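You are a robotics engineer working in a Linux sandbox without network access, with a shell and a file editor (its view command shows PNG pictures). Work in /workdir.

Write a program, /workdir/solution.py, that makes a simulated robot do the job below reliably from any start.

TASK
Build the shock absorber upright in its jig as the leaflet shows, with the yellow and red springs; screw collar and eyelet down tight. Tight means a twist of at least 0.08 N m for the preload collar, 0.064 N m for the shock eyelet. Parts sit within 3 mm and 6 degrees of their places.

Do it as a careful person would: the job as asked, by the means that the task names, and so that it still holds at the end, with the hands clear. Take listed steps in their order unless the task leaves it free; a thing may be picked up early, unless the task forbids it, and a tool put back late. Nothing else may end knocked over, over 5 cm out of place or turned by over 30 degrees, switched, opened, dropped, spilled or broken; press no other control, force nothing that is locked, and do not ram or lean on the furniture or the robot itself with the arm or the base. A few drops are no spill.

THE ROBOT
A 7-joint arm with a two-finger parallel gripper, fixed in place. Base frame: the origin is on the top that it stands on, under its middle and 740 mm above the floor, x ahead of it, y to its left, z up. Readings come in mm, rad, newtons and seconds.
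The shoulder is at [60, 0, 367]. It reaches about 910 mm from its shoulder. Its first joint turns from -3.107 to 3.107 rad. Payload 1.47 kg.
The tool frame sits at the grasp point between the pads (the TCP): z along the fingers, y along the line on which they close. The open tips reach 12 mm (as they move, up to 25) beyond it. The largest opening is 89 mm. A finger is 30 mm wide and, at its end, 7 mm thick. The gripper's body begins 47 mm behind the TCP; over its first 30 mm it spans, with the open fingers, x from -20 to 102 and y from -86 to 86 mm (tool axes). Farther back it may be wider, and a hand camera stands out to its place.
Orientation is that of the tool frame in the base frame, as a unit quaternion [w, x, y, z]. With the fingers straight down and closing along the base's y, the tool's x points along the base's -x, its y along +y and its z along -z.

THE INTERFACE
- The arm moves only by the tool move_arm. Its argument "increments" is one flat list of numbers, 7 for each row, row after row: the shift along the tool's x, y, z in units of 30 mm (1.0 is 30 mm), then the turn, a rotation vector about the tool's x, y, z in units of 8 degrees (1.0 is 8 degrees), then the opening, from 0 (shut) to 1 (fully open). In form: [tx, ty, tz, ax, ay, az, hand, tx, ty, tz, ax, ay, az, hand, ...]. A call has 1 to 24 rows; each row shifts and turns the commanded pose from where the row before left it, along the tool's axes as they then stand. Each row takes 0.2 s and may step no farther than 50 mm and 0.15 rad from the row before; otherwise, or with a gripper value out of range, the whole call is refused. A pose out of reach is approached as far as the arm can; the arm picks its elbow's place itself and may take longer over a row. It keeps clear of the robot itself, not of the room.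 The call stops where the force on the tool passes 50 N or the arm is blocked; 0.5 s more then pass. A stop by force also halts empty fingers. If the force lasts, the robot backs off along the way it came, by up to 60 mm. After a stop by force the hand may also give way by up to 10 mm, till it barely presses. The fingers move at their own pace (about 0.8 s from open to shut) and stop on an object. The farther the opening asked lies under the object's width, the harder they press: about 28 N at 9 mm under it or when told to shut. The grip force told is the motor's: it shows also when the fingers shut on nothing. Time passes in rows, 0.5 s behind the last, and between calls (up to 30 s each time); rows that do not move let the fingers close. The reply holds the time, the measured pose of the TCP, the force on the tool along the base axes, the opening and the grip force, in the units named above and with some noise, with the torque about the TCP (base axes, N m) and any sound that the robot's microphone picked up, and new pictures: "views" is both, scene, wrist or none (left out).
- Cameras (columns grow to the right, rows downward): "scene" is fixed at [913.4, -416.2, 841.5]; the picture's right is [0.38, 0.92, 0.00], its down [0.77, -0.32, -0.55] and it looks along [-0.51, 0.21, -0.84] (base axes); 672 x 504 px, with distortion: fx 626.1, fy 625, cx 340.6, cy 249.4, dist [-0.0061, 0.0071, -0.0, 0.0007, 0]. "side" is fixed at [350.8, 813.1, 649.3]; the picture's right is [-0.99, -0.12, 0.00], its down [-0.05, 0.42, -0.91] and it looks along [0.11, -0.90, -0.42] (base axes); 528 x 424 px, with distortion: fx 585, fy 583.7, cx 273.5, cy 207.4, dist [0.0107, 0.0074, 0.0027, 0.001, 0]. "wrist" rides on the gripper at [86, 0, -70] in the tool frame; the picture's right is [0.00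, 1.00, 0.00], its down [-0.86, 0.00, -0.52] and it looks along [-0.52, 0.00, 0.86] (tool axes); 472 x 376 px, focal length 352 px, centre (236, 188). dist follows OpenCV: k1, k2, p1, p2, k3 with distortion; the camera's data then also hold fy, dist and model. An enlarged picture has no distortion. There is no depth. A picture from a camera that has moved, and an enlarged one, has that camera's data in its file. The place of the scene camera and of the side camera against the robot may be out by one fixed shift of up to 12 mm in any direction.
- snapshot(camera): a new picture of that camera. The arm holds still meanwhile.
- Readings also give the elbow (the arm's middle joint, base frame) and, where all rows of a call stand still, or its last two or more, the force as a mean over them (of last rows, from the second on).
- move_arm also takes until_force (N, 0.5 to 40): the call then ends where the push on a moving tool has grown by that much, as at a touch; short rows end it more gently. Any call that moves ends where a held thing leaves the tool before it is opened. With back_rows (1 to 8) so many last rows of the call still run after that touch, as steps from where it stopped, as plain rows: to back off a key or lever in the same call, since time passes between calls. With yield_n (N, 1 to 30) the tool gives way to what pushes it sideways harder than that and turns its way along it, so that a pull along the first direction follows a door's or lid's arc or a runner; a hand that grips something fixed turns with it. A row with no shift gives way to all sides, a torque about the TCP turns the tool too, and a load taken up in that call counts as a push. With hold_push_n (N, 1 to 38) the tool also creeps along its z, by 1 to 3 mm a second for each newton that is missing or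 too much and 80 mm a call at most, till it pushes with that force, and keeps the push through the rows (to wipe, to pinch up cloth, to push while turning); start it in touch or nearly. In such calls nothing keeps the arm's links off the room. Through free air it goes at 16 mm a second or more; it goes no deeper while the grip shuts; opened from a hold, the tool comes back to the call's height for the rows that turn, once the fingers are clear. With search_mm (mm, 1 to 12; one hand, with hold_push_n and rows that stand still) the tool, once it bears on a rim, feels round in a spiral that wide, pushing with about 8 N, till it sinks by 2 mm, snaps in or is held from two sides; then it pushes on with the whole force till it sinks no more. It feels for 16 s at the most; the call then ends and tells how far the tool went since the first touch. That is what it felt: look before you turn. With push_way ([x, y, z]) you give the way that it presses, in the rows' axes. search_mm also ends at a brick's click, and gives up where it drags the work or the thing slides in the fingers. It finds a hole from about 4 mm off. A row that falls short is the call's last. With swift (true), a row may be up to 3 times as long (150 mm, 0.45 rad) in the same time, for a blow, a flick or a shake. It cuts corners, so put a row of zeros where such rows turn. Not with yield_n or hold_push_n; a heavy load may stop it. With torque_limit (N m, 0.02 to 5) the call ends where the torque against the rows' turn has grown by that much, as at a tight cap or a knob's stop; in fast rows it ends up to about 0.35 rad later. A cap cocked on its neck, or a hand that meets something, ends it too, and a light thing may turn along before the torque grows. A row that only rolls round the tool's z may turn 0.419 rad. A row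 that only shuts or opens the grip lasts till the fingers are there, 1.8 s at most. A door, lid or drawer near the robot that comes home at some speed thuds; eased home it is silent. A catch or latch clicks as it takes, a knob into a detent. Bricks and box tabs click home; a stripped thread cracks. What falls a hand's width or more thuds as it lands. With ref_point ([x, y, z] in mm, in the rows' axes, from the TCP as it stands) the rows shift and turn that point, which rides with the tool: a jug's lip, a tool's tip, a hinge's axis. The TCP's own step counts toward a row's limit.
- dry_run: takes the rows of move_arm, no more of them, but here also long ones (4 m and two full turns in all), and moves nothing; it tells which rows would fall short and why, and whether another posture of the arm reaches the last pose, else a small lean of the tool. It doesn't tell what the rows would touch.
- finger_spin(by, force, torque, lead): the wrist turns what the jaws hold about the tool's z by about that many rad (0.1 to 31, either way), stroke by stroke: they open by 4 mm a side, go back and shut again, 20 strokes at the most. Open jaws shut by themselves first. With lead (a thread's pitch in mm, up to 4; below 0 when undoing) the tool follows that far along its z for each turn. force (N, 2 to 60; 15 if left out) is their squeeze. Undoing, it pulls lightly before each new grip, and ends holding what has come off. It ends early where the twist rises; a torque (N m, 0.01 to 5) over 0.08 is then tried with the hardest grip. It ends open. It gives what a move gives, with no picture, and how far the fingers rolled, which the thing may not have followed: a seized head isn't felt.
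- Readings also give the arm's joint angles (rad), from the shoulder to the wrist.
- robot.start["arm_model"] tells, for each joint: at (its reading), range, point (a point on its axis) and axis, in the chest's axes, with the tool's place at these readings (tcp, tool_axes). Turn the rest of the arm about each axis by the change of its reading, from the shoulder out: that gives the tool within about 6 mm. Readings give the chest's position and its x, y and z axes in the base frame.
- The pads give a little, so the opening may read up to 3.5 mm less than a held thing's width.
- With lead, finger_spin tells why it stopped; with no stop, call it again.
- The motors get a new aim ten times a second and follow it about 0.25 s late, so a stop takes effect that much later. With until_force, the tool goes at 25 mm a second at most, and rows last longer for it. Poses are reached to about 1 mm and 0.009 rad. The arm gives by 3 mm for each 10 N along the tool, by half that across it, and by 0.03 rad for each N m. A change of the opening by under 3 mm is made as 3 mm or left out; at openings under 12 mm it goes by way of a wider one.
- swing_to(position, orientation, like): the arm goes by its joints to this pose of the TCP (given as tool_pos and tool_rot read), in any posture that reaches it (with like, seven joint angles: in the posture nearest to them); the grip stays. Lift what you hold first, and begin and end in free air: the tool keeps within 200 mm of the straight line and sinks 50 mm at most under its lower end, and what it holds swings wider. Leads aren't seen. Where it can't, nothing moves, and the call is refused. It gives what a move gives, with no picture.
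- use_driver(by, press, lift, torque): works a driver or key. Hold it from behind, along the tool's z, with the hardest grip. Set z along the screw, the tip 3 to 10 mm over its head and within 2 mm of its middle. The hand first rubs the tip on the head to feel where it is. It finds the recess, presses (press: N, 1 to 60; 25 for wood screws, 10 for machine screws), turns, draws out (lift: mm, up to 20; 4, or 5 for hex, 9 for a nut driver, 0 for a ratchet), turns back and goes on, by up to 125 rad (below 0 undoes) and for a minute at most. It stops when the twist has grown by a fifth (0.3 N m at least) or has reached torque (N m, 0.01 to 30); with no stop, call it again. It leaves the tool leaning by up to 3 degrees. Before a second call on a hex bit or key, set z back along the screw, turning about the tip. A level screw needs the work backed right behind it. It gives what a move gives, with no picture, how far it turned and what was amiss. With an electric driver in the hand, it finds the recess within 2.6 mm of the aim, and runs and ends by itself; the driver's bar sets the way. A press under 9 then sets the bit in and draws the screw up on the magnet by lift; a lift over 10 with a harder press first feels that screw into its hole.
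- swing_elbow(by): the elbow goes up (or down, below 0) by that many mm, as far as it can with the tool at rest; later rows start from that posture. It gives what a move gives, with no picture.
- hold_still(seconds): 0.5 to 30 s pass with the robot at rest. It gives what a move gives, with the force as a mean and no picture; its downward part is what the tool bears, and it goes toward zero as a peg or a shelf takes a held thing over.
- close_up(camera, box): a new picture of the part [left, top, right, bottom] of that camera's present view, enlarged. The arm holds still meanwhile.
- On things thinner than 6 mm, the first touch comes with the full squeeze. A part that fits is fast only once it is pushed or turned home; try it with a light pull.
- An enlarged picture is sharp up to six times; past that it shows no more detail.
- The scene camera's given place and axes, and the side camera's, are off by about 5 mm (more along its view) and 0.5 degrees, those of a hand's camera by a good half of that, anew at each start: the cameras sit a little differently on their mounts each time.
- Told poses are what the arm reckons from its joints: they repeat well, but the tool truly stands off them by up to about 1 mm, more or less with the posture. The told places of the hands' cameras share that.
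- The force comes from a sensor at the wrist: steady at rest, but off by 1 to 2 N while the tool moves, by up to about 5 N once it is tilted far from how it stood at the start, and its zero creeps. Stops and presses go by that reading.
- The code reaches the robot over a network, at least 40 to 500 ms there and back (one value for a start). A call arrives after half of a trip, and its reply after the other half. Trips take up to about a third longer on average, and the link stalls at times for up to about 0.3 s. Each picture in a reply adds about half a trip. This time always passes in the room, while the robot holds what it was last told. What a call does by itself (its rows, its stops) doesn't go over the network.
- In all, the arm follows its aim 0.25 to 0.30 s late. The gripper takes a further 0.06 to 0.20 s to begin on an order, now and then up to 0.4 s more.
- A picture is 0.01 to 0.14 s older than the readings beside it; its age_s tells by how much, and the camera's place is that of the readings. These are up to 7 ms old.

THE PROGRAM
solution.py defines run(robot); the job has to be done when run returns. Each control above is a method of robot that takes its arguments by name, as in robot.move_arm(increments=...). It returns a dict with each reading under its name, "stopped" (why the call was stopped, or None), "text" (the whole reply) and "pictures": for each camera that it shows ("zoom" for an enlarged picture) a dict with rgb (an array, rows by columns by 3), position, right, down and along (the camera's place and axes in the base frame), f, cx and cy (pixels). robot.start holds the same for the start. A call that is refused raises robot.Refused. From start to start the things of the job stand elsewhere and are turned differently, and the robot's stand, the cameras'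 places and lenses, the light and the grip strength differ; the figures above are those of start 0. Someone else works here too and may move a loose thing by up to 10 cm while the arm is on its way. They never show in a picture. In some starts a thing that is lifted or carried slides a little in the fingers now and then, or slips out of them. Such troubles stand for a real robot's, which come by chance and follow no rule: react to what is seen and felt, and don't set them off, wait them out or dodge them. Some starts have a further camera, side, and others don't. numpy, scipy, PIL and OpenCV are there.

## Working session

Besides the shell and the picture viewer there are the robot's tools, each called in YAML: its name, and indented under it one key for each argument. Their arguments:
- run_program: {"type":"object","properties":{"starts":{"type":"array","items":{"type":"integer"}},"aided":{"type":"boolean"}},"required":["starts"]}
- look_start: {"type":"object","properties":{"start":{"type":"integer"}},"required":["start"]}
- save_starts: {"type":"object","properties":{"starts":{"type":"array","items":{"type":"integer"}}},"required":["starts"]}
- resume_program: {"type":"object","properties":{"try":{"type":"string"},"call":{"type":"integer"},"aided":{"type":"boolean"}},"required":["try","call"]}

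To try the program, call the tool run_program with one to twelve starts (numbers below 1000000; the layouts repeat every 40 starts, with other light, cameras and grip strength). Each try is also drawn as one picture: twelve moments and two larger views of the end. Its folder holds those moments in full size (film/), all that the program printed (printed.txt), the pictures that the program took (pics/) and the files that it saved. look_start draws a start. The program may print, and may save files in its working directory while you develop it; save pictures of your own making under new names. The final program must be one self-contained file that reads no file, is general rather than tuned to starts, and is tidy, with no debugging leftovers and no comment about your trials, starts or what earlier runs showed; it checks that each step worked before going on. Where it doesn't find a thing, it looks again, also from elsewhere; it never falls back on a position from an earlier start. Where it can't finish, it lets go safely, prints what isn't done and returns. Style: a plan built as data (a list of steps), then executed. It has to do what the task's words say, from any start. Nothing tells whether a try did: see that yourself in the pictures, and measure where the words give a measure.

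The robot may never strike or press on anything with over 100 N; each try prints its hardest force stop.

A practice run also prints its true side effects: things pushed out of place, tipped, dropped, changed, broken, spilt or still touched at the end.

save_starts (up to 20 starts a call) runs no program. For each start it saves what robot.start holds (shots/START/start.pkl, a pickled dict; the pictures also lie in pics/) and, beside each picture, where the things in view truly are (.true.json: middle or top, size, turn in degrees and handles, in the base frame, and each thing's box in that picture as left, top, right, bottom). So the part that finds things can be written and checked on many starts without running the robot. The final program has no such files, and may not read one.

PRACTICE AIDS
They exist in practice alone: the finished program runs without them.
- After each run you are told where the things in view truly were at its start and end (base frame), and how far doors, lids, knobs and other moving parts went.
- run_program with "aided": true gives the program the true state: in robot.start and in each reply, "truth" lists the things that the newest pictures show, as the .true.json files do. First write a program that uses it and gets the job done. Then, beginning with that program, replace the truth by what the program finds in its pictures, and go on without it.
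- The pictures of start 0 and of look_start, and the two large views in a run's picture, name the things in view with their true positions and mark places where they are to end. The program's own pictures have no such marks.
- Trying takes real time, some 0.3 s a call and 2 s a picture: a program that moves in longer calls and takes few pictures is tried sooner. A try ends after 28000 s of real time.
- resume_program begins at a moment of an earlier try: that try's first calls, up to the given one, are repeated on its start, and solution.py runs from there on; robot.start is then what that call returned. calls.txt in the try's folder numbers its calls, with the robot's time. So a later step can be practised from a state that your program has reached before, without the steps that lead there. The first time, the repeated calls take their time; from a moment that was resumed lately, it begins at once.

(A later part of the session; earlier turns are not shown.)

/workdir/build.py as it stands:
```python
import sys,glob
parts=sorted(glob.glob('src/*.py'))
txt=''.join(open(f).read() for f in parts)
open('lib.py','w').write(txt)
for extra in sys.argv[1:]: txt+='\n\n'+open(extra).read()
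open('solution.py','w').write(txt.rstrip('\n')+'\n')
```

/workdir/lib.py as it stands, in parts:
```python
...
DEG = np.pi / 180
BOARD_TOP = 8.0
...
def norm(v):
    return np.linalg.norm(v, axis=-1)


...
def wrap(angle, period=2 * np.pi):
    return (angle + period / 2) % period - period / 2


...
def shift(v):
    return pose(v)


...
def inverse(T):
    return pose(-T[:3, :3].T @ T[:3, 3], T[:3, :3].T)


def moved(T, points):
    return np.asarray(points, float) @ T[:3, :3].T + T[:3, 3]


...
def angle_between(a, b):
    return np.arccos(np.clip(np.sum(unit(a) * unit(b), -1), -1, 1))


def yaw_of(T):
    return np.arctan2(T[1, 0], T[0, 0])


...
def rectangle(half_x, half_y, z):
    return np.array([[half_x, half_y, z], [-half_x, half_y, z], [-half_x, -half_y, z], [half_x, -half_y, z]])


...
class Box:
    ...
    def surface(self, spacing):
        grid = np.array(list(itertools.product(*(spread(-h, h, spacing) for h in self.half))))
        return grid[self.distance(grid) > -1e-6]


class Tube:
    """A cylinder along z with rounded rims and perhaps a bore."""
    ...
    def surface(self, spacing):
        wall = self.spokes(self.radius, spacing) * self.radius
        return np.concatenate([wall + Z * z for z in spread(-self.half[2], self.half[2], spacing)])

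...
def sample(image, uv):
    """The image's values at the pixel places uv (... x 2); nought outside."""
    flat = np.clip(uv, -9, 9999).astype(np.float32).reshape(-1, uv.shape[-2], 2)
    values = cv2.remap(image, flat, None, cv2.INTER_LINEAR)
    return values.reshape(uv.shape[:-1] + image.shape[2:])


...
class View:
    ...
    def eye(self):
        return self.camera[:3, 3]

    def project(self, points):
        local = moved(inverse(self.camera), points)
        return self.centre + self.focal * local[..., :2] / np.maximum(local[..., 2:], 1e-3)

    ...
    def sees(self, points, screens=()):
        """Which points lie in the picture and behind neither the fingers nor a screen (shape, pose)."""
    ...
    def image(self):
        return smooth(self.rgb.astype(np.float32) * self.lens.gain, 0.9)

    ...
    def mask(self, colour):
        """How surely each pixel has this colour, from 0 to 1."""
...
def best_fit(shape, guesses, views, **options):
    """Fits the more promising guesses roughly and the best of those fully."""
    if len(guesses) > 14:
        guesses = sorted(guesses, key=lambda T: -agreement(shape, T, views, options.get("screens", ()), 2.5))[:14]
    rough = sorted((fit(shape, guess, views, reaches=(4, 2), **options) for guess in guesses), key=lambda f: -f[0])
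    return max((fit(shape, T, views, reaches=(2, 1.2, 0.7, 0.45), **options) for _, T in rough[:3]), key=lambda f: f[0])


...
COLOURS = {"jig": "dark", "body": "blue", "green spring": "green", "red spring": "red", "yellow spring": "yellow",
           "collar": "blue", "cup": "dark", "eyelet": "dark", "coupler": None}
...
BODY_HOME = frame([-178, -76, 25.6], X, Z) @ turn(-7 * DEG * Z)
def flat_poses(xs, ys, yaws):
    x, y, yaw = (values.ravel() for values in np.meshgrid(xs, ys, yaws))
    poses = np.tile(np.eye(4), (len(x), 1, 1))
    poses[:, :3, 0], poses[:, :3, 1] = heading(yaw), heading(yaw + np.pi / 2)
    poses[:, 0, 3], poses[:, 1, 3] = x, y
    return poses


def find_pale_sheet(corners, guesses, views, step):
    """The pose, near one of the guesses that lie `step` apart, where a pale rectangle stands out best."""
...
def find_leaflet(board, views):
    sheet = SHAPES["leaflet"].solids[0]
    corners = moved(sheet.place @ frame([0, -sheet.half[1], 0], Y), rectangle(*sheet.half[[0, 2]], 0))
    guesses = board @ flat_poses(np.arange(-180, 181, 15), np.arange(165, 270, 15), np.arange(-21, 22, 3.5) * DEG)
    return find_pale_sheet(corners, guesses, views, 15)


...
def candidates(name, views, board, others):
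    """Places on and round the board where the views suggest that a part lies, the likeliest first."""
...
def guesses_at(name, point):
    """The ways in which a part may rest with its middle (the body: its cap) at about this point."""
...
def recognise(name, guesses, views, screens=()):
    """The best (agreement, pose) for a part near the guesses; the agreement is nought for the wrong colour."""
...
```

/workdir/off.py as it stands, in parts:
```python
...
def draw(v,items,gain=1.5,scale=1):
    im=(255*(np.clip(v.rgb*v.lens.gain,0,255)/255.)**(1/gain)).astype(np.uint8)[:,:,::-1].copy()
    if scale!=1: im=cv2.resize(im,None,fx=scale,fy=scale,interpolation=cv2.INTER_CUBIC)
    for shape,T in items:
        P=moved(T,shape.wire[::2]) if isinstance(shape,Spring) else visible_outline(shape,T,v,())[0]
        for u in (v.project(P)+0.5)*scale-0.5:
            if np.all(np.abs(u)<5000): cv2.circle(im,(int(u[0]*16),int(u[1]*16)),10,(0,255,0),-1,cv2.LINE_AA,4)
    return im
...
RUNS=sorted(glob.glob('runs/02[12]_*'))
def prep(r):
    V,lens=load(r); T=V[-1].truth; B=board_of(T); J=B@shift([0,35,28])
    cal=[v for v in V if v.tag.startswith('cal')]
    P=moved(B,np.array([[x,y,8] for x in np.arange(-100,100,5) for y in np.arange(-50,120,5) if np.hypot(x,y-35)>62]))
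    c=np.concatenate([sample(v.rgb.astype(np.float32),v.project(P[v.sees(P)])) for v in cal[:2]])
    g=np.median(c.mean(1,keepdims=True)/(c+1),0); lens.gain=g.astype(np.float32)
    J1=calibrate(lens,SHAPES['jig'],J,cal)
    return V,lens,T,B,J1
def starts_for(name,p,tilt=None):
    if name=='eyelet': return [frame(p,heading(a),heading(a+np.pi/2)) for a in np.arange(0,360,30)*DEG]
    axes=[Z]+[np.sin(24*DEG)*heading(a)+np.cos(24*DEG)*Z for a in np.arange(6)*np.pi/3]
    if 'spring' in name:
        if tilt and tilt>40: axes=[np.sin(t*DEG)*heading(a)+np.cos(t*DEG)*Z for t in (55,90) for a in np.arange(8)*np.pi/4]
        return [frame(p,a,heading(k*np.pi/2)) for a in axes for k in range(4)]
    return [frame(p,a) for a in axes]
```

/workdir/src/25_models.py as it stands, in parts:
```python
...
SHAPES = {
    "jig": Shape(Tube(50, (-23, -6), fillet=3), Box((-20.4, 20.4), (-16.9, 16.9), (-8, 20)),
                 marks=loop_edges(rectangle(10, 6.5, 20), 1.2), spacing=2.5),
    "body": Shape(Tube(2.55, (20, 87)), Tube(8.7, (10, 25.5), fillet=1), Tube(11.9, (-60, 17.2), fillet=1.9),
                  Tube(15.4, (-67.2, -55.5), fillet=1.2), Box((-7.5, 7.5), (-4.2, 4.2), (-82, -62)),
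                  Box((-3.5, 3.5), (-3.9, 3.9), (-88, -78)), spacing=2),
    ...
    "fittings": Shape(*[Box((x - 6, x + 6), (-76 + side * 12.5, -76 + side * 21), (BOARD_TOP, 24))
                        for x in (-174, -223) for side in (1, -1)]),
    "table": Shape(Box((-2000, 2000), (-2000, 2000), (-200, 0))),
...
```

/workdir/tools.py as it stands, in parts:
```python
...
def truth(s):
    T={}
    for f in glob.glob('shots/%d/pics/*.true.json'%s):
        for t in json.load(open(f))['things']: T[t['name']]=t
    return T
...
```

View /workdir/tmp/m.png

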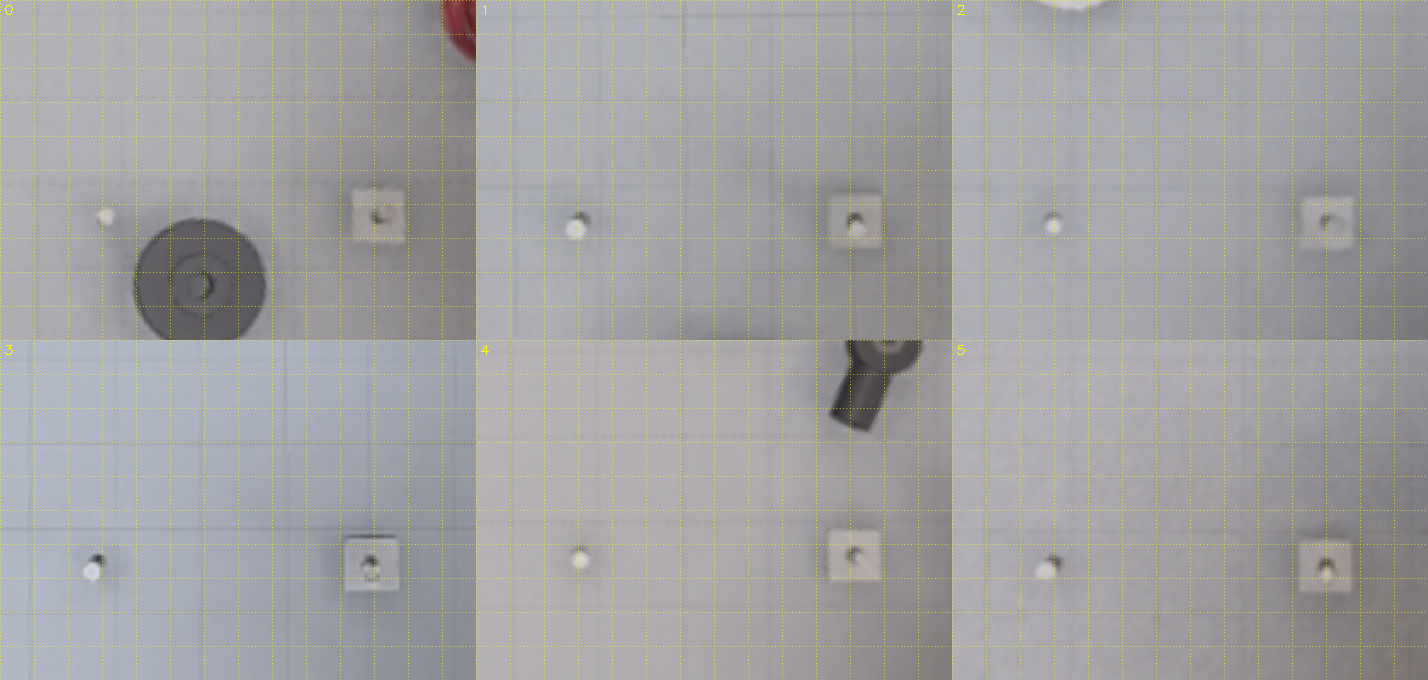

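```bash
cd /workdir; python3 - <<'E'
s=open('src/25_models.py').read()
s=s.replace('''                        for x in (-174, -223) for side in (1, -1)]),''','''                        for x in (-174, -223) for side in (1, -1)],
                      *[Tube(3.5, (BOARD_TOP, 20), place=shift([x, -85, 0])) for x in (120, 200)],
                      Box((192, 208), (-93, -77), (BOARD_TOP, 11))),''')
open('src/25_models.py','w').write(s)
E
python3 build.py; cat > tmp/c.py <<'E'
import sys; sys.path.insert(0,'.')
from off import *
out=[]
for r in RUNS[int(sys.argv[1])::2]:
    V,lens,T,B,J=prep(r)
    S=[v for v in V if v.tag.startswith('sur')]
    sc,B=find_pale_sheet(rectangle(280,150,BOARD_TOP),B@flat_poses(np.arange(-24,25,8),np.arange(-24,25,8),np.arange(-2,3)*0.03),S,8)
    ls,L=find_leaflet(B,[V[0]]+S)
    print(r,'leaflet',round(ls,2),np.round(moved(L,[0,60,0])[:2]-T['leaflet']['centre'][:2]),round(np.degrees(wrap(yaw_of(L)-T['leaflet']['yaw']*DEG)),1))
    others=[(SHAPES['jig'],J),(SHAPES['leaflet'],L),(SHAPES['stand'],np.eye(4))]
    for n in ['body','green spring','red spring','yellow spring','collar','cup','eyelet','coupler']:
        t0=time.time(); C=candidates(n,S,B,others); t1=time.time()
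        res=[recognise(n,guesses_at(n,p),S) for p in C[:3]]
        t2=time.time()
        c=np.array(T[n]['centre'])
        print('  %-14s'%n,'%.1f %.1f'%(t1-t0,t2-t1),' | '.join('d%3.0f s%.2f e%5.1f t%3.0f'%(norm((p-c)[:2]),s,norm(P[:3,3]-c),np.degrees(angle_between(P[:3,2],Z))) for p,(s,P) in zip(C,res)),'  true tilt',T[n]['tilt'])
        if res: others.append((SHAPES[n],max(res,key=lambda f:f[0])[1]))
E
(OMP_NUM_THREADS=1 python3 tmp/c.py 0 > tmp/c0.txt 2>&1 & OMP_NUM_THREADS=1 python3 tmp/c.py 1 > tmp/c1.txt 2>&1; wait); cat tmp/c0.txt tmp/c1.txt
```

```text
runs/021_start16 leaflet 0.69 [ 1. 34.] 0.1
  body           0.1 5.3 d 64 s0.66 e  1.0 t 89 | d 58 s0.28 e 89.2 t 96 | d 24 s0.40 e 42.8 t 92   true tilt 90
  green spring   0.2 3.4 d  3 s0.95 e  0.4 t  0 | d  6 s0.95 e  0.9 t  0   true tilt 0
  red spring     0.2 3.2 d  4 s0.91 e  0.9 t  0 | d 10 s0.91 e  0.8 t  0   true tilt 0
  yellow spring  0.1 1.1 d 13 s0.35 e  4.2 t 10   true tilt 0
  collar         0.1 0.9 d  9 s0.57 e  8.1 t158   true tilt 0
  cup            0.2 1.9 d  1 s0.77 e  0.4 t  4 | d257 s0.26 e259.2 t 14 | d332 s0.38 e328.4 t168   true tilt 0
  eyelet         0.1 1.3 d  3 s0.76 e  0.4 t 96 | d181 s0.37 e174.5 t 78 | d328 s0.60 e327.7 t 98   true tilt 94
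  coupler        0.3 0.7 d  2 s0.71 e  2.3 t 31 | d717 s0.00 e707.9 t 26 | d685 s0.00 e696.9 t 48   true tilt 27
runs/022_start40 leaflet 0.67 [26. 21.] 0.2
  body           0.1 5.7 d 62 s0.66 e  1.2 t 90 | d385 s0.24 e339.5 t 99 | d 22 s0.37 e 39.4 t 85   true tilt 90
  green spring   0.2 3.5 d  3 s0.94 e  1.7 t  0 | d  7 s0.93 e  2.3 t  0   true tilt 0
  red spring     0.1 3.2 d  4 s0.85 e  1.3 t  0 | d  6 s0.86 e  1.2 t  0   true tilt 0
  yellow spring  0.1 1.2 d  6 s0.68 e  0.9 t 14   true tilt 16
  collar         0.1 0.8 d  4 s0.76 e  4.6 t174   true tilt 0
  cup            0.2 1.4 d  1 s0.75 e  1.2 t  4 | d399 s0.35 e396.2 t146 | d380 s0.40 e374.5 t151   true tilt 0
  eyelet         0.1 1.2 d446 s0.68 e446.8 t128 | d  1 s0.78 e  1.2 t 95 | d474 s0.33 e466.4 t134   true tilt 94
  coupler        0.2 0.9 d  1 s0.69 e  0.8 t  3 | d444 s0.00 e454.6 t 33 | d398 s0.40 e400.0 t  3   true tilt 0
runs/022_start48 leaflet 0.74 [ 1. 37.] 0.0
  body           0.1 6.4 d 66 s0.71 e  1.1 t 90 | d264 s0.24 e244.3 t110 | d 21 s0.37 e 40.9 t 79   true tilt 90
  green spring   0.1 3.5 d  2 s0.95 e  1.4 t  0 | d  9 s0.94 e  2.9 t  1   true tilt 0
  red spring     0.1 2.5 d 10 s0.62 e  6.6 t 24 | d 11 s0.63 e  6.1 t 25   true tilt 49
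  yellow spring  0.1 1.0 d 10 s0.51 e  6.4 t  5   true tilt 0
  collar         0.1 0.7 d 12 s0.37 e  9.7 t 16   true tilt 0
  cup            0.2 1.7 d  2 s0.79 e  0.6 t  4 | d425 s0.37 e421.9 t 45 | d495 s0.34 e493.6 t 19   true tilt 0
  eyelet         0.1 0.6 d548 s0.57 e544.4 t116 | d305 s0.39 e307.2 t 97 | d331 s0.26 e328.0 t111   true tilt 94
  coupler        0.2 1.0 d  2 s0.70 e  0.4 t  3 | d262 s0.00 e260.6 t 26 | d497 s0.00 e500.8 t 54   true tilt 0
runs/022_start52 leaflet 0.54 [ 1. 36.] 0.5
  body           0.1 5.8 d 65 s0.70 e  1.2 t 89 | d298 s0.28 e363.3 t104 | d 22 s0.40 e 40.9 t 77   true tilt 90
  green spring   0.2 3.7 d  6 s0.96 e  3.6 t  0 | d  7 s0.96 e  1.5 t  1   true tilt 0
  red spring     0.2 2.8 d 22 s0.54 e 17.0 t  7 | d 30 s0.51 e 24.3 t 11 | d 18 s0.48 e 17.5 t 12   true tilt 90
  yellow spring  0.1 1.2 d  8 s0.74 e  2.2 t  3   true tilt 0
  collar         0.1 1.5 d  5 s0.75 e  1.2 t 16 | d282 s0.00 e281.7 t142   true tilt 16
  cup            0.2 1.5 d  2 s0.82 e  1.9 t  5 | d397 s0.41 e391.2 t  3 | d184 s0.29 e182.2 t 27   true tilt 0
  eyelet         0.1 1.3 d  3 s0.83 e  1.0 t 94 | d345 s0.47 e342.9 t 72 | d210 s0.41 e210.0 t 60   true tilt 94
  coupler        0.2 1.2 d  3 s0.70 e  1.1 t  2 | d350 s0.00 e350.9 t 22 | d135 s0.27 e139.5 t 21   true tilt 0
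runs/022_start60 leaflet 0.69 [ 1. 33.] 0.2
  body           0.1 4.6 d 63 s0.63 e  0.8 t 89 | d 63 s0.28 e 80.3 t 97 | d 58 s0.30 e 92.9 t 88   true tilt 90
  green spring   0.1 3.2 d  2 s0.91 e  2.2 t  0 | d  6 s0.91 e  0.7 t  0   true tilt 0
  red spring     0.1 2.8 d 16 s0.65 e 10.2 t 89 | d 13 s0.80 e  2.0 t 90 | d  6 s0.65 e  9.8 t 89   true tilt 90
  yellow spring  0.1 0.0    true tilt 0
  collar         0.1 0.5 d  8 s0.65 e 11.7 t162   true tilt 0
  cup            0.2 1.7 d  0 s0.76 e  0.7 t  5 | d336 s0.39 e332.5 t 24 | d389 s0.39 e387.5 t 31   true tilt 0
  eyelet         0.1 1.6 d413 s0.41 e413.6 t 89 | d480 s0.32 e476.5 t 64 | d  6 s0.83 e  1.2 t 91   true tilt 94
  coupler        0.2 1.1 d  1 s0.63 e  1.0 t  3 | d305 s0.54 e306.6 t 32 | d458 s0.00 e470.0 t 43   true tilt 0
runs/022_start67 leaflet 0.55 [-6. 36.] 0.1
  body           0.1 6.0 d 65 s0.69 e  0.7 t 90 | d311 s0.32 e374.2 t 88 | d 22 s0.39 e 41.3 t 73   true tilt 90
  green spring   0.1 3.6 d  1 s0.98 e  2.2 t  0 | d  8 s0.98 e  2.1 t  0   true tilt 0
  red spring     0.1 2.2 d  4 s0.95 e  0.6 t  1 | d 15 s0.64 e  6.9 t 11   true tilt 0
  yellow spring  0.1 0.7 d 10 s0.81 e  2.9 t  1   true tilt 0
  collar         0.1 0.7 d  6 s0.71 e  3.0 t156   true tilt 22
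  cup            0.2 1.6 d  2 s0.77 e  1.2 t  3 | d264 s0.38 e260.9 t 15 | d198 s0.47 e196.8 t126   true tilt 0
  eyelet         0.1 1.1 d  5 s0.86 e  1.0 t 94 | d273 s0.53 e283.5 t 81 | d519 s0.43 e526.6 t128   true tilt 94
  coupler        0.2 0.8 d  1 s0.70 e  1.1 t 36 | d524 s0.00 e535.2 t 37 | d486 s0.40 e485.5 t 34   true tilt 31
runs/022_start74 leaflet 0.72 [-7. 35.] -0.1
  body           0.1 6.7 d 76 s0.46 e 10.0 t 87 | d302 s0.19 e357.0 t 91 | d320 s0.23 e270.6 t 81   true tilt 90
  green spring   0.1 3.6 d  4 s0.98 e  2.4 t  1 | d  4 s0.98 e  2.0 t  1   true tilt 0
  red spring     0.1 3.4 d 14 s0.88 e  3.8 t  0 | d  3 s0.90 e  2.7 t  0   true tilt 0
  yellow spring  0.1 0.8 d  3 s0.70 e  4.9 t 15   true tilt 14
  collar         0.1 1.5 d  7 s0.76 e  5.5 t170 | d301 s0.00 e308.6 t 31   true tilt 0
  cup            0.2 1.8 d  2 s0.73 e  3.1 t 31 | d514 s0.37 e508.3 t114 | d301 s0.46 e299.8 t 44   true tilt 30
  eyelet         0.1 1.1 d  5 s0.85 e  2.4 t 98 | d362 s0.35 e361.2 t 63 | d196 s0.42 e196.9 t 85   true tilt 99
  coupler        0.2 0.7 d  1 s0.70 e  2.8 t  7 | d548 s0.00 e548.6 t 63 | d639 s0.44 e638.4 t 25   true tilt 0
runs/021_start3 leaflet 0.73 [-1. 37.] 0.1
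  body           0.1 6.1 d 73 s0.40 e  8.8 t 89 | d262 s0.25 e322.1 t 96 | d 19 s0.34 e 41.0 t 89   true tilt 90
  green spring   0.2 3.3 d  2 s0.96 e  2.7 t  1 | d  7 s0.96 e  1.3 t  1   true tilt 0
  red spring     0.2 3.2 d  2 s0.85 e  2.0 t  0 | d  9 s0.82 e  2.4 t  0   true tilt 0
  yellow spring  0.1 0.9 d  4 s0.94 e  1.9 t 16   true tilt 20
  collar         0.1 1.5 d  6 s0.71 e  3.3 t171 | d245 s0.00 e249.4 t142   true tilt 0
  cup            0.2 2.1 d  1 s0.76 e  0.5 t  5 | d159 s0.36 e162.3 t 21 | d150 s0.29 e150.2 t 29   true tilt 0
  eyelet         0.1 1.5 d  3 s0.59 e  1.7 t 98 | d429 s0.42 e424.8 t 81 | d427 s0.33 e433.0 t 84   true tilt 79
  coupler        0.2 1.1 d  1 s0.62 e  1.2 t  4 | d205 s0.28 e208.1 t 37 | d272 s0.00 e272.3 t 37   true tilt 0
runs/022_start41 leaflet 0.51 [ 3. 36.] 0.1
  body           0.1 5.6 d 97 s0.36 e 70.1 t 95 | d 74 s0.44 e  7.3 t 88 | d 18 s0.38 e 42.6 t 86   true tilt 90
  green spring   0.1 3.7 d  3 s0.99 e  1.1 t  1 | d  3 s0.99 e  0.7 t  1   true tilt 0
  red spring     0.1 2.4 d 14 s0.95 e  3.1 t  1 | d  2 s0.97 e  1.5 t  1   true tilt 0
  yellow spring  0.1 1.1 d  3 s0.72 e  1.0 t 17   true tilt 17
  collar         0.1 1.5 d  7 s0.63 e  7.5 t159 | d121 s0.00 e119.2 t 24   true tilt 0
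  cup            0.2 2.1 d  1 s0.81 e  0.8 t  4 | d391 s0.29 e385.5 t124 | d395 s0.35 e394.4 t  7   true tilt 0
  eyelet         0.1 1.3 d143 s0.45 e142.1 t 81 | d  4 s0.85 e  0.8 t 94 | d384 s0.40 e382.0 t100   true tilt 94
  coupler        0.3 0.8 d  2 s0.72 e  1.1 t  1 | d481 s0.32 e475.3 t 27 | d579 s0.46 e570.3 t 34   true tilt 0
runs/022_start49 leaflet 0.46 [ 2. 36.] -0.5
  body           0.1 5.7 d 74 s0.45 e  7.4 t 89 | d270 s0.25 e324.3 t 98 | d287 s0.26 e338.0 t 91   true tilt 90
  green spring   0.1 3.7 d  4 s0.99 e  0.9 t  1 | d  4 s0.99 e  1.7 t  1   true tilt 0
  red spring     0.1 2.4 d 15 s0.44 e 13.0 t 29 | d 11 s0.45 e 14.5 t 29   true tilt 79
  yellow spring  0.1 1.1 d  9 s0.47 e 10.1 t 39   true tilt 0
  collar         0.1 1.5 d  5 s0.76 e  3.8 t175 | d268 s0.00 e270.3 t169   true tilt 0
  cup            0.2 1.7 d  2 s0.83 e  1.7 t  3 | d397 s0.40 e398.9 t 38 | d355 s0.42 e353.4 t 37   true tilt 0
  eyelet         0.1 1.2 d168 s0.26 e169.7 t 85 | d  7 s0.48 e  2.0 t101 | d501 s0.46 e492.2 t107   true tilt 94
  coupler        0.2 1.1 d  1 s0.73 e  1.2 t  5 | d670 s0.40 e667.7 t 38 | d425 s0.32 e429.3 t 17   true tilt 0
runs/022_start53 leaflet 0.52 [ 3. 34.] 0.0
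  body           0.1 5.5 d 72 s0.44 e  6.6 t 89 | d 79 s0.24 e 43.9 t 98 | d 55 s0.24 e 58.9 t 96   true tilt 90
  green spring   0.2 3.6 d  4 s0.96 e  3.1 t  1 | d  8 s0.97 e  2.6 t  0   true tilt 0
  red spring     0.2 3.4 d  1 s0.87 e  1.5 t  1 | d  4 s0.88 e  2.2 t  0   true tilt 0
  yellow spring  0.1 1.2 d  9 s0.39 e 12.4 t 48   true tilt 0
  collar         0.1 1.6 d  7 s0.70 e  4.2 t169 | d 82 s0.00 e 80.1 t176   true tilt 0
  cup            0.2 2.1 d  4 s0.72 e  2.2 t 32 | d519 s0.45 e522.1 t 13 | d463 s0.33 e465.0 t 41   true tilt 29
  eyelet         0.1 1.4 d394 s0.40 e391.7 t 80 | d  3 s0.80 e  2.8 t 94 | d431 s0.39 e430.0 t111   true tilt 94
  coupler        0.2 0.9 d  2 s0.75 e  3.0 t 39 | d562 s0.00 e562.9 t 29 | d595 s0.00 e590.9 t 35   true tilt 34
runs/022_start66 leaflet 0.64 [-35.  -3.] 0.2
  body           0.1 6.4 d 60 s0.73 e  2.3 t 90 | d 50 s0.28 e 91.5 t 99 | d 24 s0.39 e 40.4 t 82   true tilt 90
  green spring   0.1 3.3 d  6 s0.95 e  1.9 t  1 | d  3 s0.96 e  2.8 t  1   true tilt 0
  red spring     0.1 3.3 d  7 s0.88 e  3.3 t  1 | d  1 s0.91 e  1.6 t  0   true tilt 0
  yellow spring  0.1 1.0 d 11 s0.59 e  4.4 t  4   true tilt 0
  collar         0.1 0.7 d  8 s0.57 e  6.7 t153   true tilt 0
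  cup            0.2 1.5 d  3 s0.74 e  2.1 t  2 | d189 s0.52 e185.4 t 31 | d411 s0.45 e404.7 t 22   true tilt 0
  eyelet         0.1 1.1 d300 s0.55 e299.3 t 90 | d  8 s0.50 e  3.7 t 86 | d339 s0.73 e337.3 t 93   true tilt 94
  coupler        0.2 1.0 d  2 s0.72 e  1.7 t  1 | d382 s0.00 e396.1 t 35 | d346 s0.00 e348.3 t 36   true tilt 0
runs/022_start72 leaflet 0.52 [-3. 34.] -0.2
  body           0.1 4.2 d 74 s0.37 e  8.8 t 89 | d208 s0.24 e227.9 t 96 | d211 s0.30 e220.4 t 65   true tilt 90
  green spring   0.2 3.7 d  3 s0.95 e  2.2 t  1 | d  9 s0.95 e  1.7 t  1   true tilt 0
  red spring     0.2 3.4 d  3 s0.83 e  3.9 t  0 | d  6 s0.84 e  0.7 t  0   true tilt 0
  yellow spring  0.1 1.1 d  6 s0.43 e  1.5 t  5   true tilt 0
  collar         0.1 1.3 d  6 s0.78 e  3.3 t174 | d215 s0.00 e213.4 t138   true tilt 0
  cup            0.2 2.3 d  2 s0.75 e  1.6 t  5 | d386 s0.35 e387.3 t  9 | d313 s0.26 e307.8 t 26   true tilt 0
  eyelet         0.1 1.6 d  6 s0.68 e  0.9 t111 | d426 s0.29 e429.8 t118 | d311 s0.27 e308.6 t 71   true tilt 108
  coupler        0.2 1.4 d  2 s0.61 e  3.2 t  4 | d443 s0.30 e437.5 t 53 | d363 s0.00 e360.6 t 56   true tilt 0
runs/022_start76 leaflet 0.62 [-3. 35.] -0.1
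  body           0.1 5.8 d 67 s0.73 e  0.9 t 90 | d 59 s0.29 e 77.7 t 92 | d 22 s0.45 e 42.2 t 79   true tilt 90
  green spring   0.2 3.7 d  9 s0.96 e  2.0 t  1 | d  1 s0.97 e  2.8 t  1   true tilt 0
  red spring     0.2 2.4 d 11 s0.75 e  4.3 t 88 | d  7 s0.89 e  2.8 t 89   true tilt 90
  yellow spring  0.1 1.2 d  8 s0.58 e  3.8 t 57   true tilt 18
  collar         0.1 0.5 d  8 s0.60 e  5.5 t153   true tilt 0
  cup            0.2 1.9 d  2 s0.72 e  0.7 t 30 | d225 s0.35 e226.4 t 35 | d151 s0.49 e154.6 t 41   true tilt 29
  eyelet         0.1 1.3 d  1 s0.80 e  1.0 t 98 | d395 s0.56 e399.8 t 83 | d425 s0.32 e429.0 t122   true tilt 94
  coupler        0.2 1.1 d  0 s0.70 e  0.4 t  9 | d405 s0.00 e416.4 t 22 | d389 s0.00 e381.6 t 28   true tilt 0
```

```bash
cd /workdir; cat > tmp/d.py <<'E'
import sys; sys.path.insert(0,'.')
from off import *
rows=[]
for r,n in [('022_start60','yellow spring'),('021_start16','yellow spring'),('022_start49','yellow spring'),('022_start53','yellow spring'),('022_start48','eyelet'),('022_start66','eyelet'),('022_start52','red spring'),('022_start48','red spring'),('022_start49','red spring')]:
    V,lens,T,B,J=prep('runs/'+r)
    S=[v for v in V if v.tag.startswith('sur')]
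    c=np.array(T[n]['centre'])
    print(r,n,np.round(moved(inverse(B),c)),lens.gain)
    S=sorted([v for v in S if v.sees(c[None])[0]],key=lambda v:norm(v.project(c)-v.centre))[:3]
    row=[]
    for v in S:
        u=v.project(c); 
        a=cv2.getRectSubPix(draw(v,[]),(110,110),tuple(map(float,u)))
        m=cv2.getRectSubPix((255*v.mask(COLOURS[n])).astype(np.uint8),(110,110),tuple(map(float,u)))
        row+=[a,np.dstack([m]*3)]
    row+=[np.zeros((110,110,3),np.uint8)]*(6-len(row))
    rows.append(np.hstack(row))
im=np.vstack(rows[:5]); im2=np.vstack(rows[5:]+[rows[0]*0])
cv2.imwrite('tmp/m.png',cv2.resize(np.hstack([im,im2]),None,fx=1.3,fy=1.3,interpolation=cv2.INTER_CUBIC))
E
python3 tmp/d.py
```

```text
022_start60 yellow spring [109.  57.  26.] [0.9888702 1.0071995 0.9849802]
021_start16 yellow spring [-81. 137.  26.] [0.97767574 0.9891936  1.0097711 ]
022_start49 yellow spring [-230.   97.   26.] [1.048985  1.0103693 0.9269521]
022_start53 yellow spring [-231.   60.   26.] [0.98692775 1.0104725  0.97901773]
022_start48 eyelet [ 161. -183.    6.] [1.0126041  1.007709   0.95685905]
022_start66 eyelet [174.  19.  14.] [0.9920454 1.0023096 0.9827522]
022_start52 red spring [ -7. 188.  18.] [0.97526795 1.0106725  0.99305904]
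022_start48 red spring [ 68. 193.  36.] [1.0126041  1.007709   0.95685905]
022_start49 red spring [105. 183.  24.] [1.048985  1.0103693 0.9269521]
```

View /workdir/tmp/m.png

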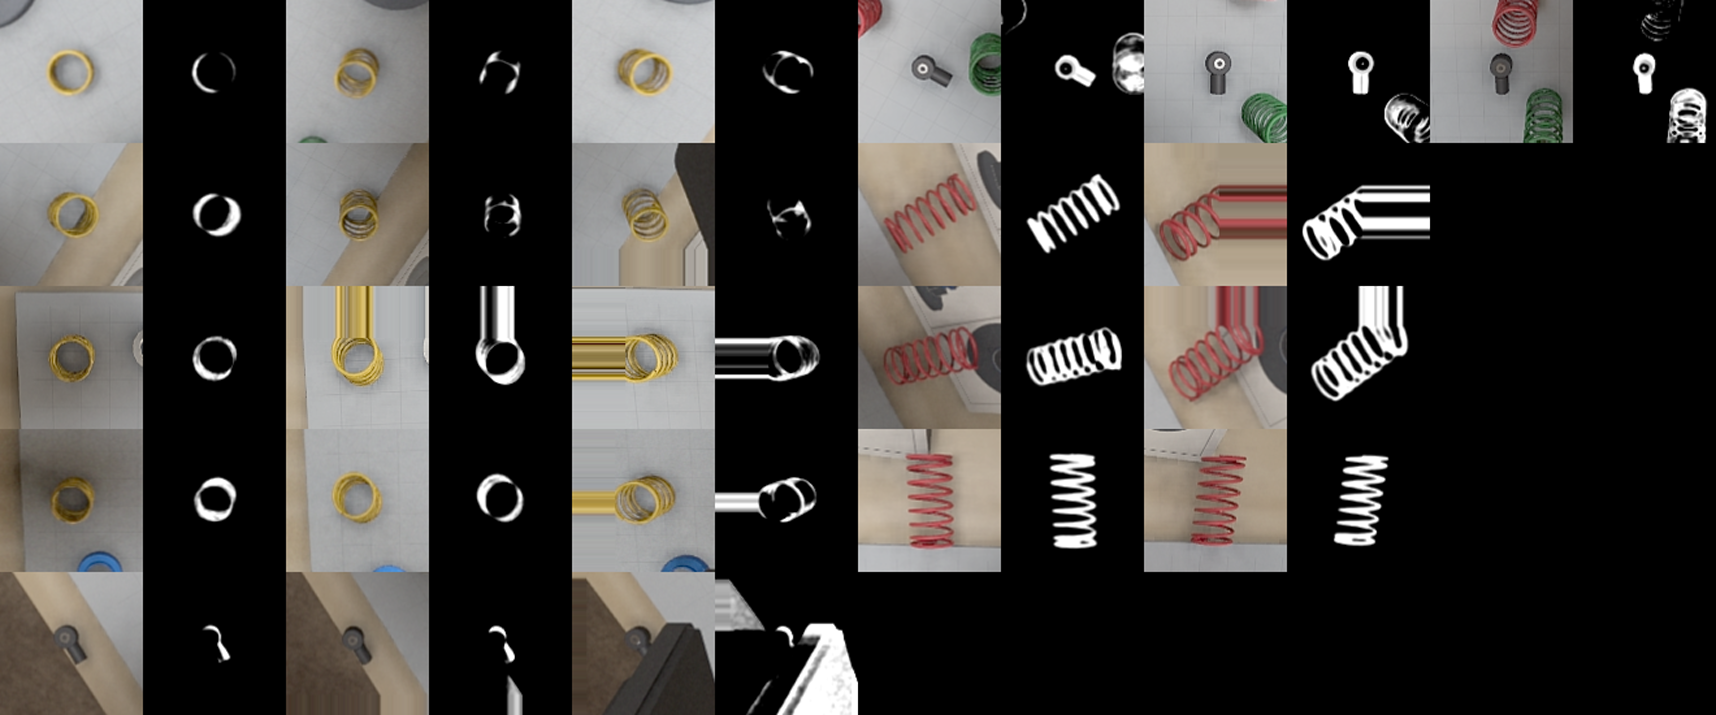

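```bash
cd /workdir; cat > tmp/e.py <<'E'
import sys; sys.path.insert(0,'.')
from off import *
import collections
st=collections.defaultdict(list); GT={}
for r in RUNS:
    V,lens,T,B,J=prep(r)
    mv={k:round(float(norm(np.array(T[k]['centre'])-V[0].truth[k]['centre']))) for k in T if k in V[0].truth}
    print(r,{k:v for k,v in mv.items() if v>2})
    S=[v for v in V if v.tag.startswith('sur')]
    P={'jig':J}
    for n in ['body','cup','eyelet','coupler','collar','yellow spring','red spring']:
        C=[v for v in V if v.tag[:-1]==n]
        g=[B@BODY_HOME] if n=='body' else starts_for(n,np.array(T[n]['centre']),T[n]['tilt'])
        P[n]=best_fit(SHAPES[n],g,C)[1]
    GT[r]=P
    for n in ['jig','cup','eyelet','coupler','collar']:
        pts=moved(P[n],0.85*SHAPES[n].surface(4))
        for v in S+[v for v in V if v.tag[:-1]==n]:
            m=v.sees(pts)
            if m.mean()<0.9: continue
            c=sample(v.image,v.project(pts[m])); grey=v.image.mean(2)
            c=np.median(c,0)
            st[n,v.tag[:3]=='sur'].append([c.mean()/np.percentile(grey,85),(c[0]-c[2])/(c[0]+c[2]+20)])
    for v in S:
        for n,pts in (('wood',[[x,165,0] for x in range(-280,280,20)]),('floor',[[x,-300,0] for x in range(-280,280,20)]),('board',[[x,y,8] for x in range(-260,280,40) for y in (-130,130)])):
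            pts=moved(B,pts); pts=pts[v.sees(pts)]
            if len(pts)>4:
                c=np.median(sample(v.image,v.project(pts)),0)
                st[n,True].append([c.mean()/np.percentile(v.image.mean(2),85),(c[0]-c[2])/(c[0]+c[2]+20),(c[1]-c[2])/(c[1]+8)])
pickle.dump(GT,open('tmp/gt.pkl','wb'))
for k,v in st.items(): print(k,len(v),np.round(np.percentile(v,[0,5,50,95,100],axis=0).T,2).tolist())
E
python3 tmp/e.py
```

```text
runs/021_start16 {}
runs/021_start3 {}
runs/022_start40 {}
runs/022_start41 {}
runs/022_start48 {}
runs/022_start49 {}
runs/022_start52 {}
runs/022_start53 {}
runs/022_start60 {}
runs/022_start66 {}
runs/022_start67 {}
runs/022_start72 {}
runs/022_start74 {}
runs/022_start76 {}
('jig', True) 72 [[0.22, 0.27, 0.51, 0.55, 0.59], [-0.06, -0.05, -0.04, -0.0, 0.04]]
('cup', True) 48 [[0.13, 0.15, 0.31, 0.4, 0.45], [-0.03, -0.02, 0.01, 0.04, 0.07]]
('cup', False) 28 [[0.1, 0.11, 0.2, 0.3, 0.31], [-0.03, -0.01, 0.04, 0.11, 0.11]]
('eyelet', True) 45 [[0.07, 0.18, 0.3, 0.38, 0.41], [-0.03, -0.02, 0.01, 0.08, 0.12]]
('eyelet', False) 28 [[0.08, 0.11, 0.19, 0.24, 0.29], [-0.02, 0.01, 0.05, 0.1, 0.13]]
('coupler', True) 43 [[0.42, 0.54, 0.91, 1.08, 1.11], [0.0, 0.01, 0.03, 0.07, 0.15]]
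('coupler', False) 28 [[0.46, 0.47, 0.62, 0.72, 0.82], [0.03, 0.06, 0.12, 0.17, 0.19]]
('collar', True) 41 [[0.19, 0.23, 0.47, 0.81, 0.9], [-0.57, -0.56, -0.52, -0.48, -0.44]]
('collar', False) 28 [[0.22, 0.23, 0.32, 0.52, 0.59], [-0.59, -0.59, -0.54, -0.48, -0.46]]
('wood', True) 66 [[0.5, 0.55, 0.87, 0.97, 1.01], [0.09, 0.13, 0.17, 0.2, 0.26], [0.08, 0.15, 0.19, 0.23, 0.33]]
('board', True) 84 [[0.51, 0.67, 0.92, 0.99, 1.07], [-0.05, -0.03, -0.01, 0.04, 0.07], [-0.1, -0.04, -0.01, 0.04, 0.06]]
('floor', True) 42 [[0.26, 0.27, 0.33, 0.4, 0.44], [0.21, 0.21, 0.23, 0.26, 0.27], [0.2, 0.21, 0.23, 0.26, 0.26]]
```

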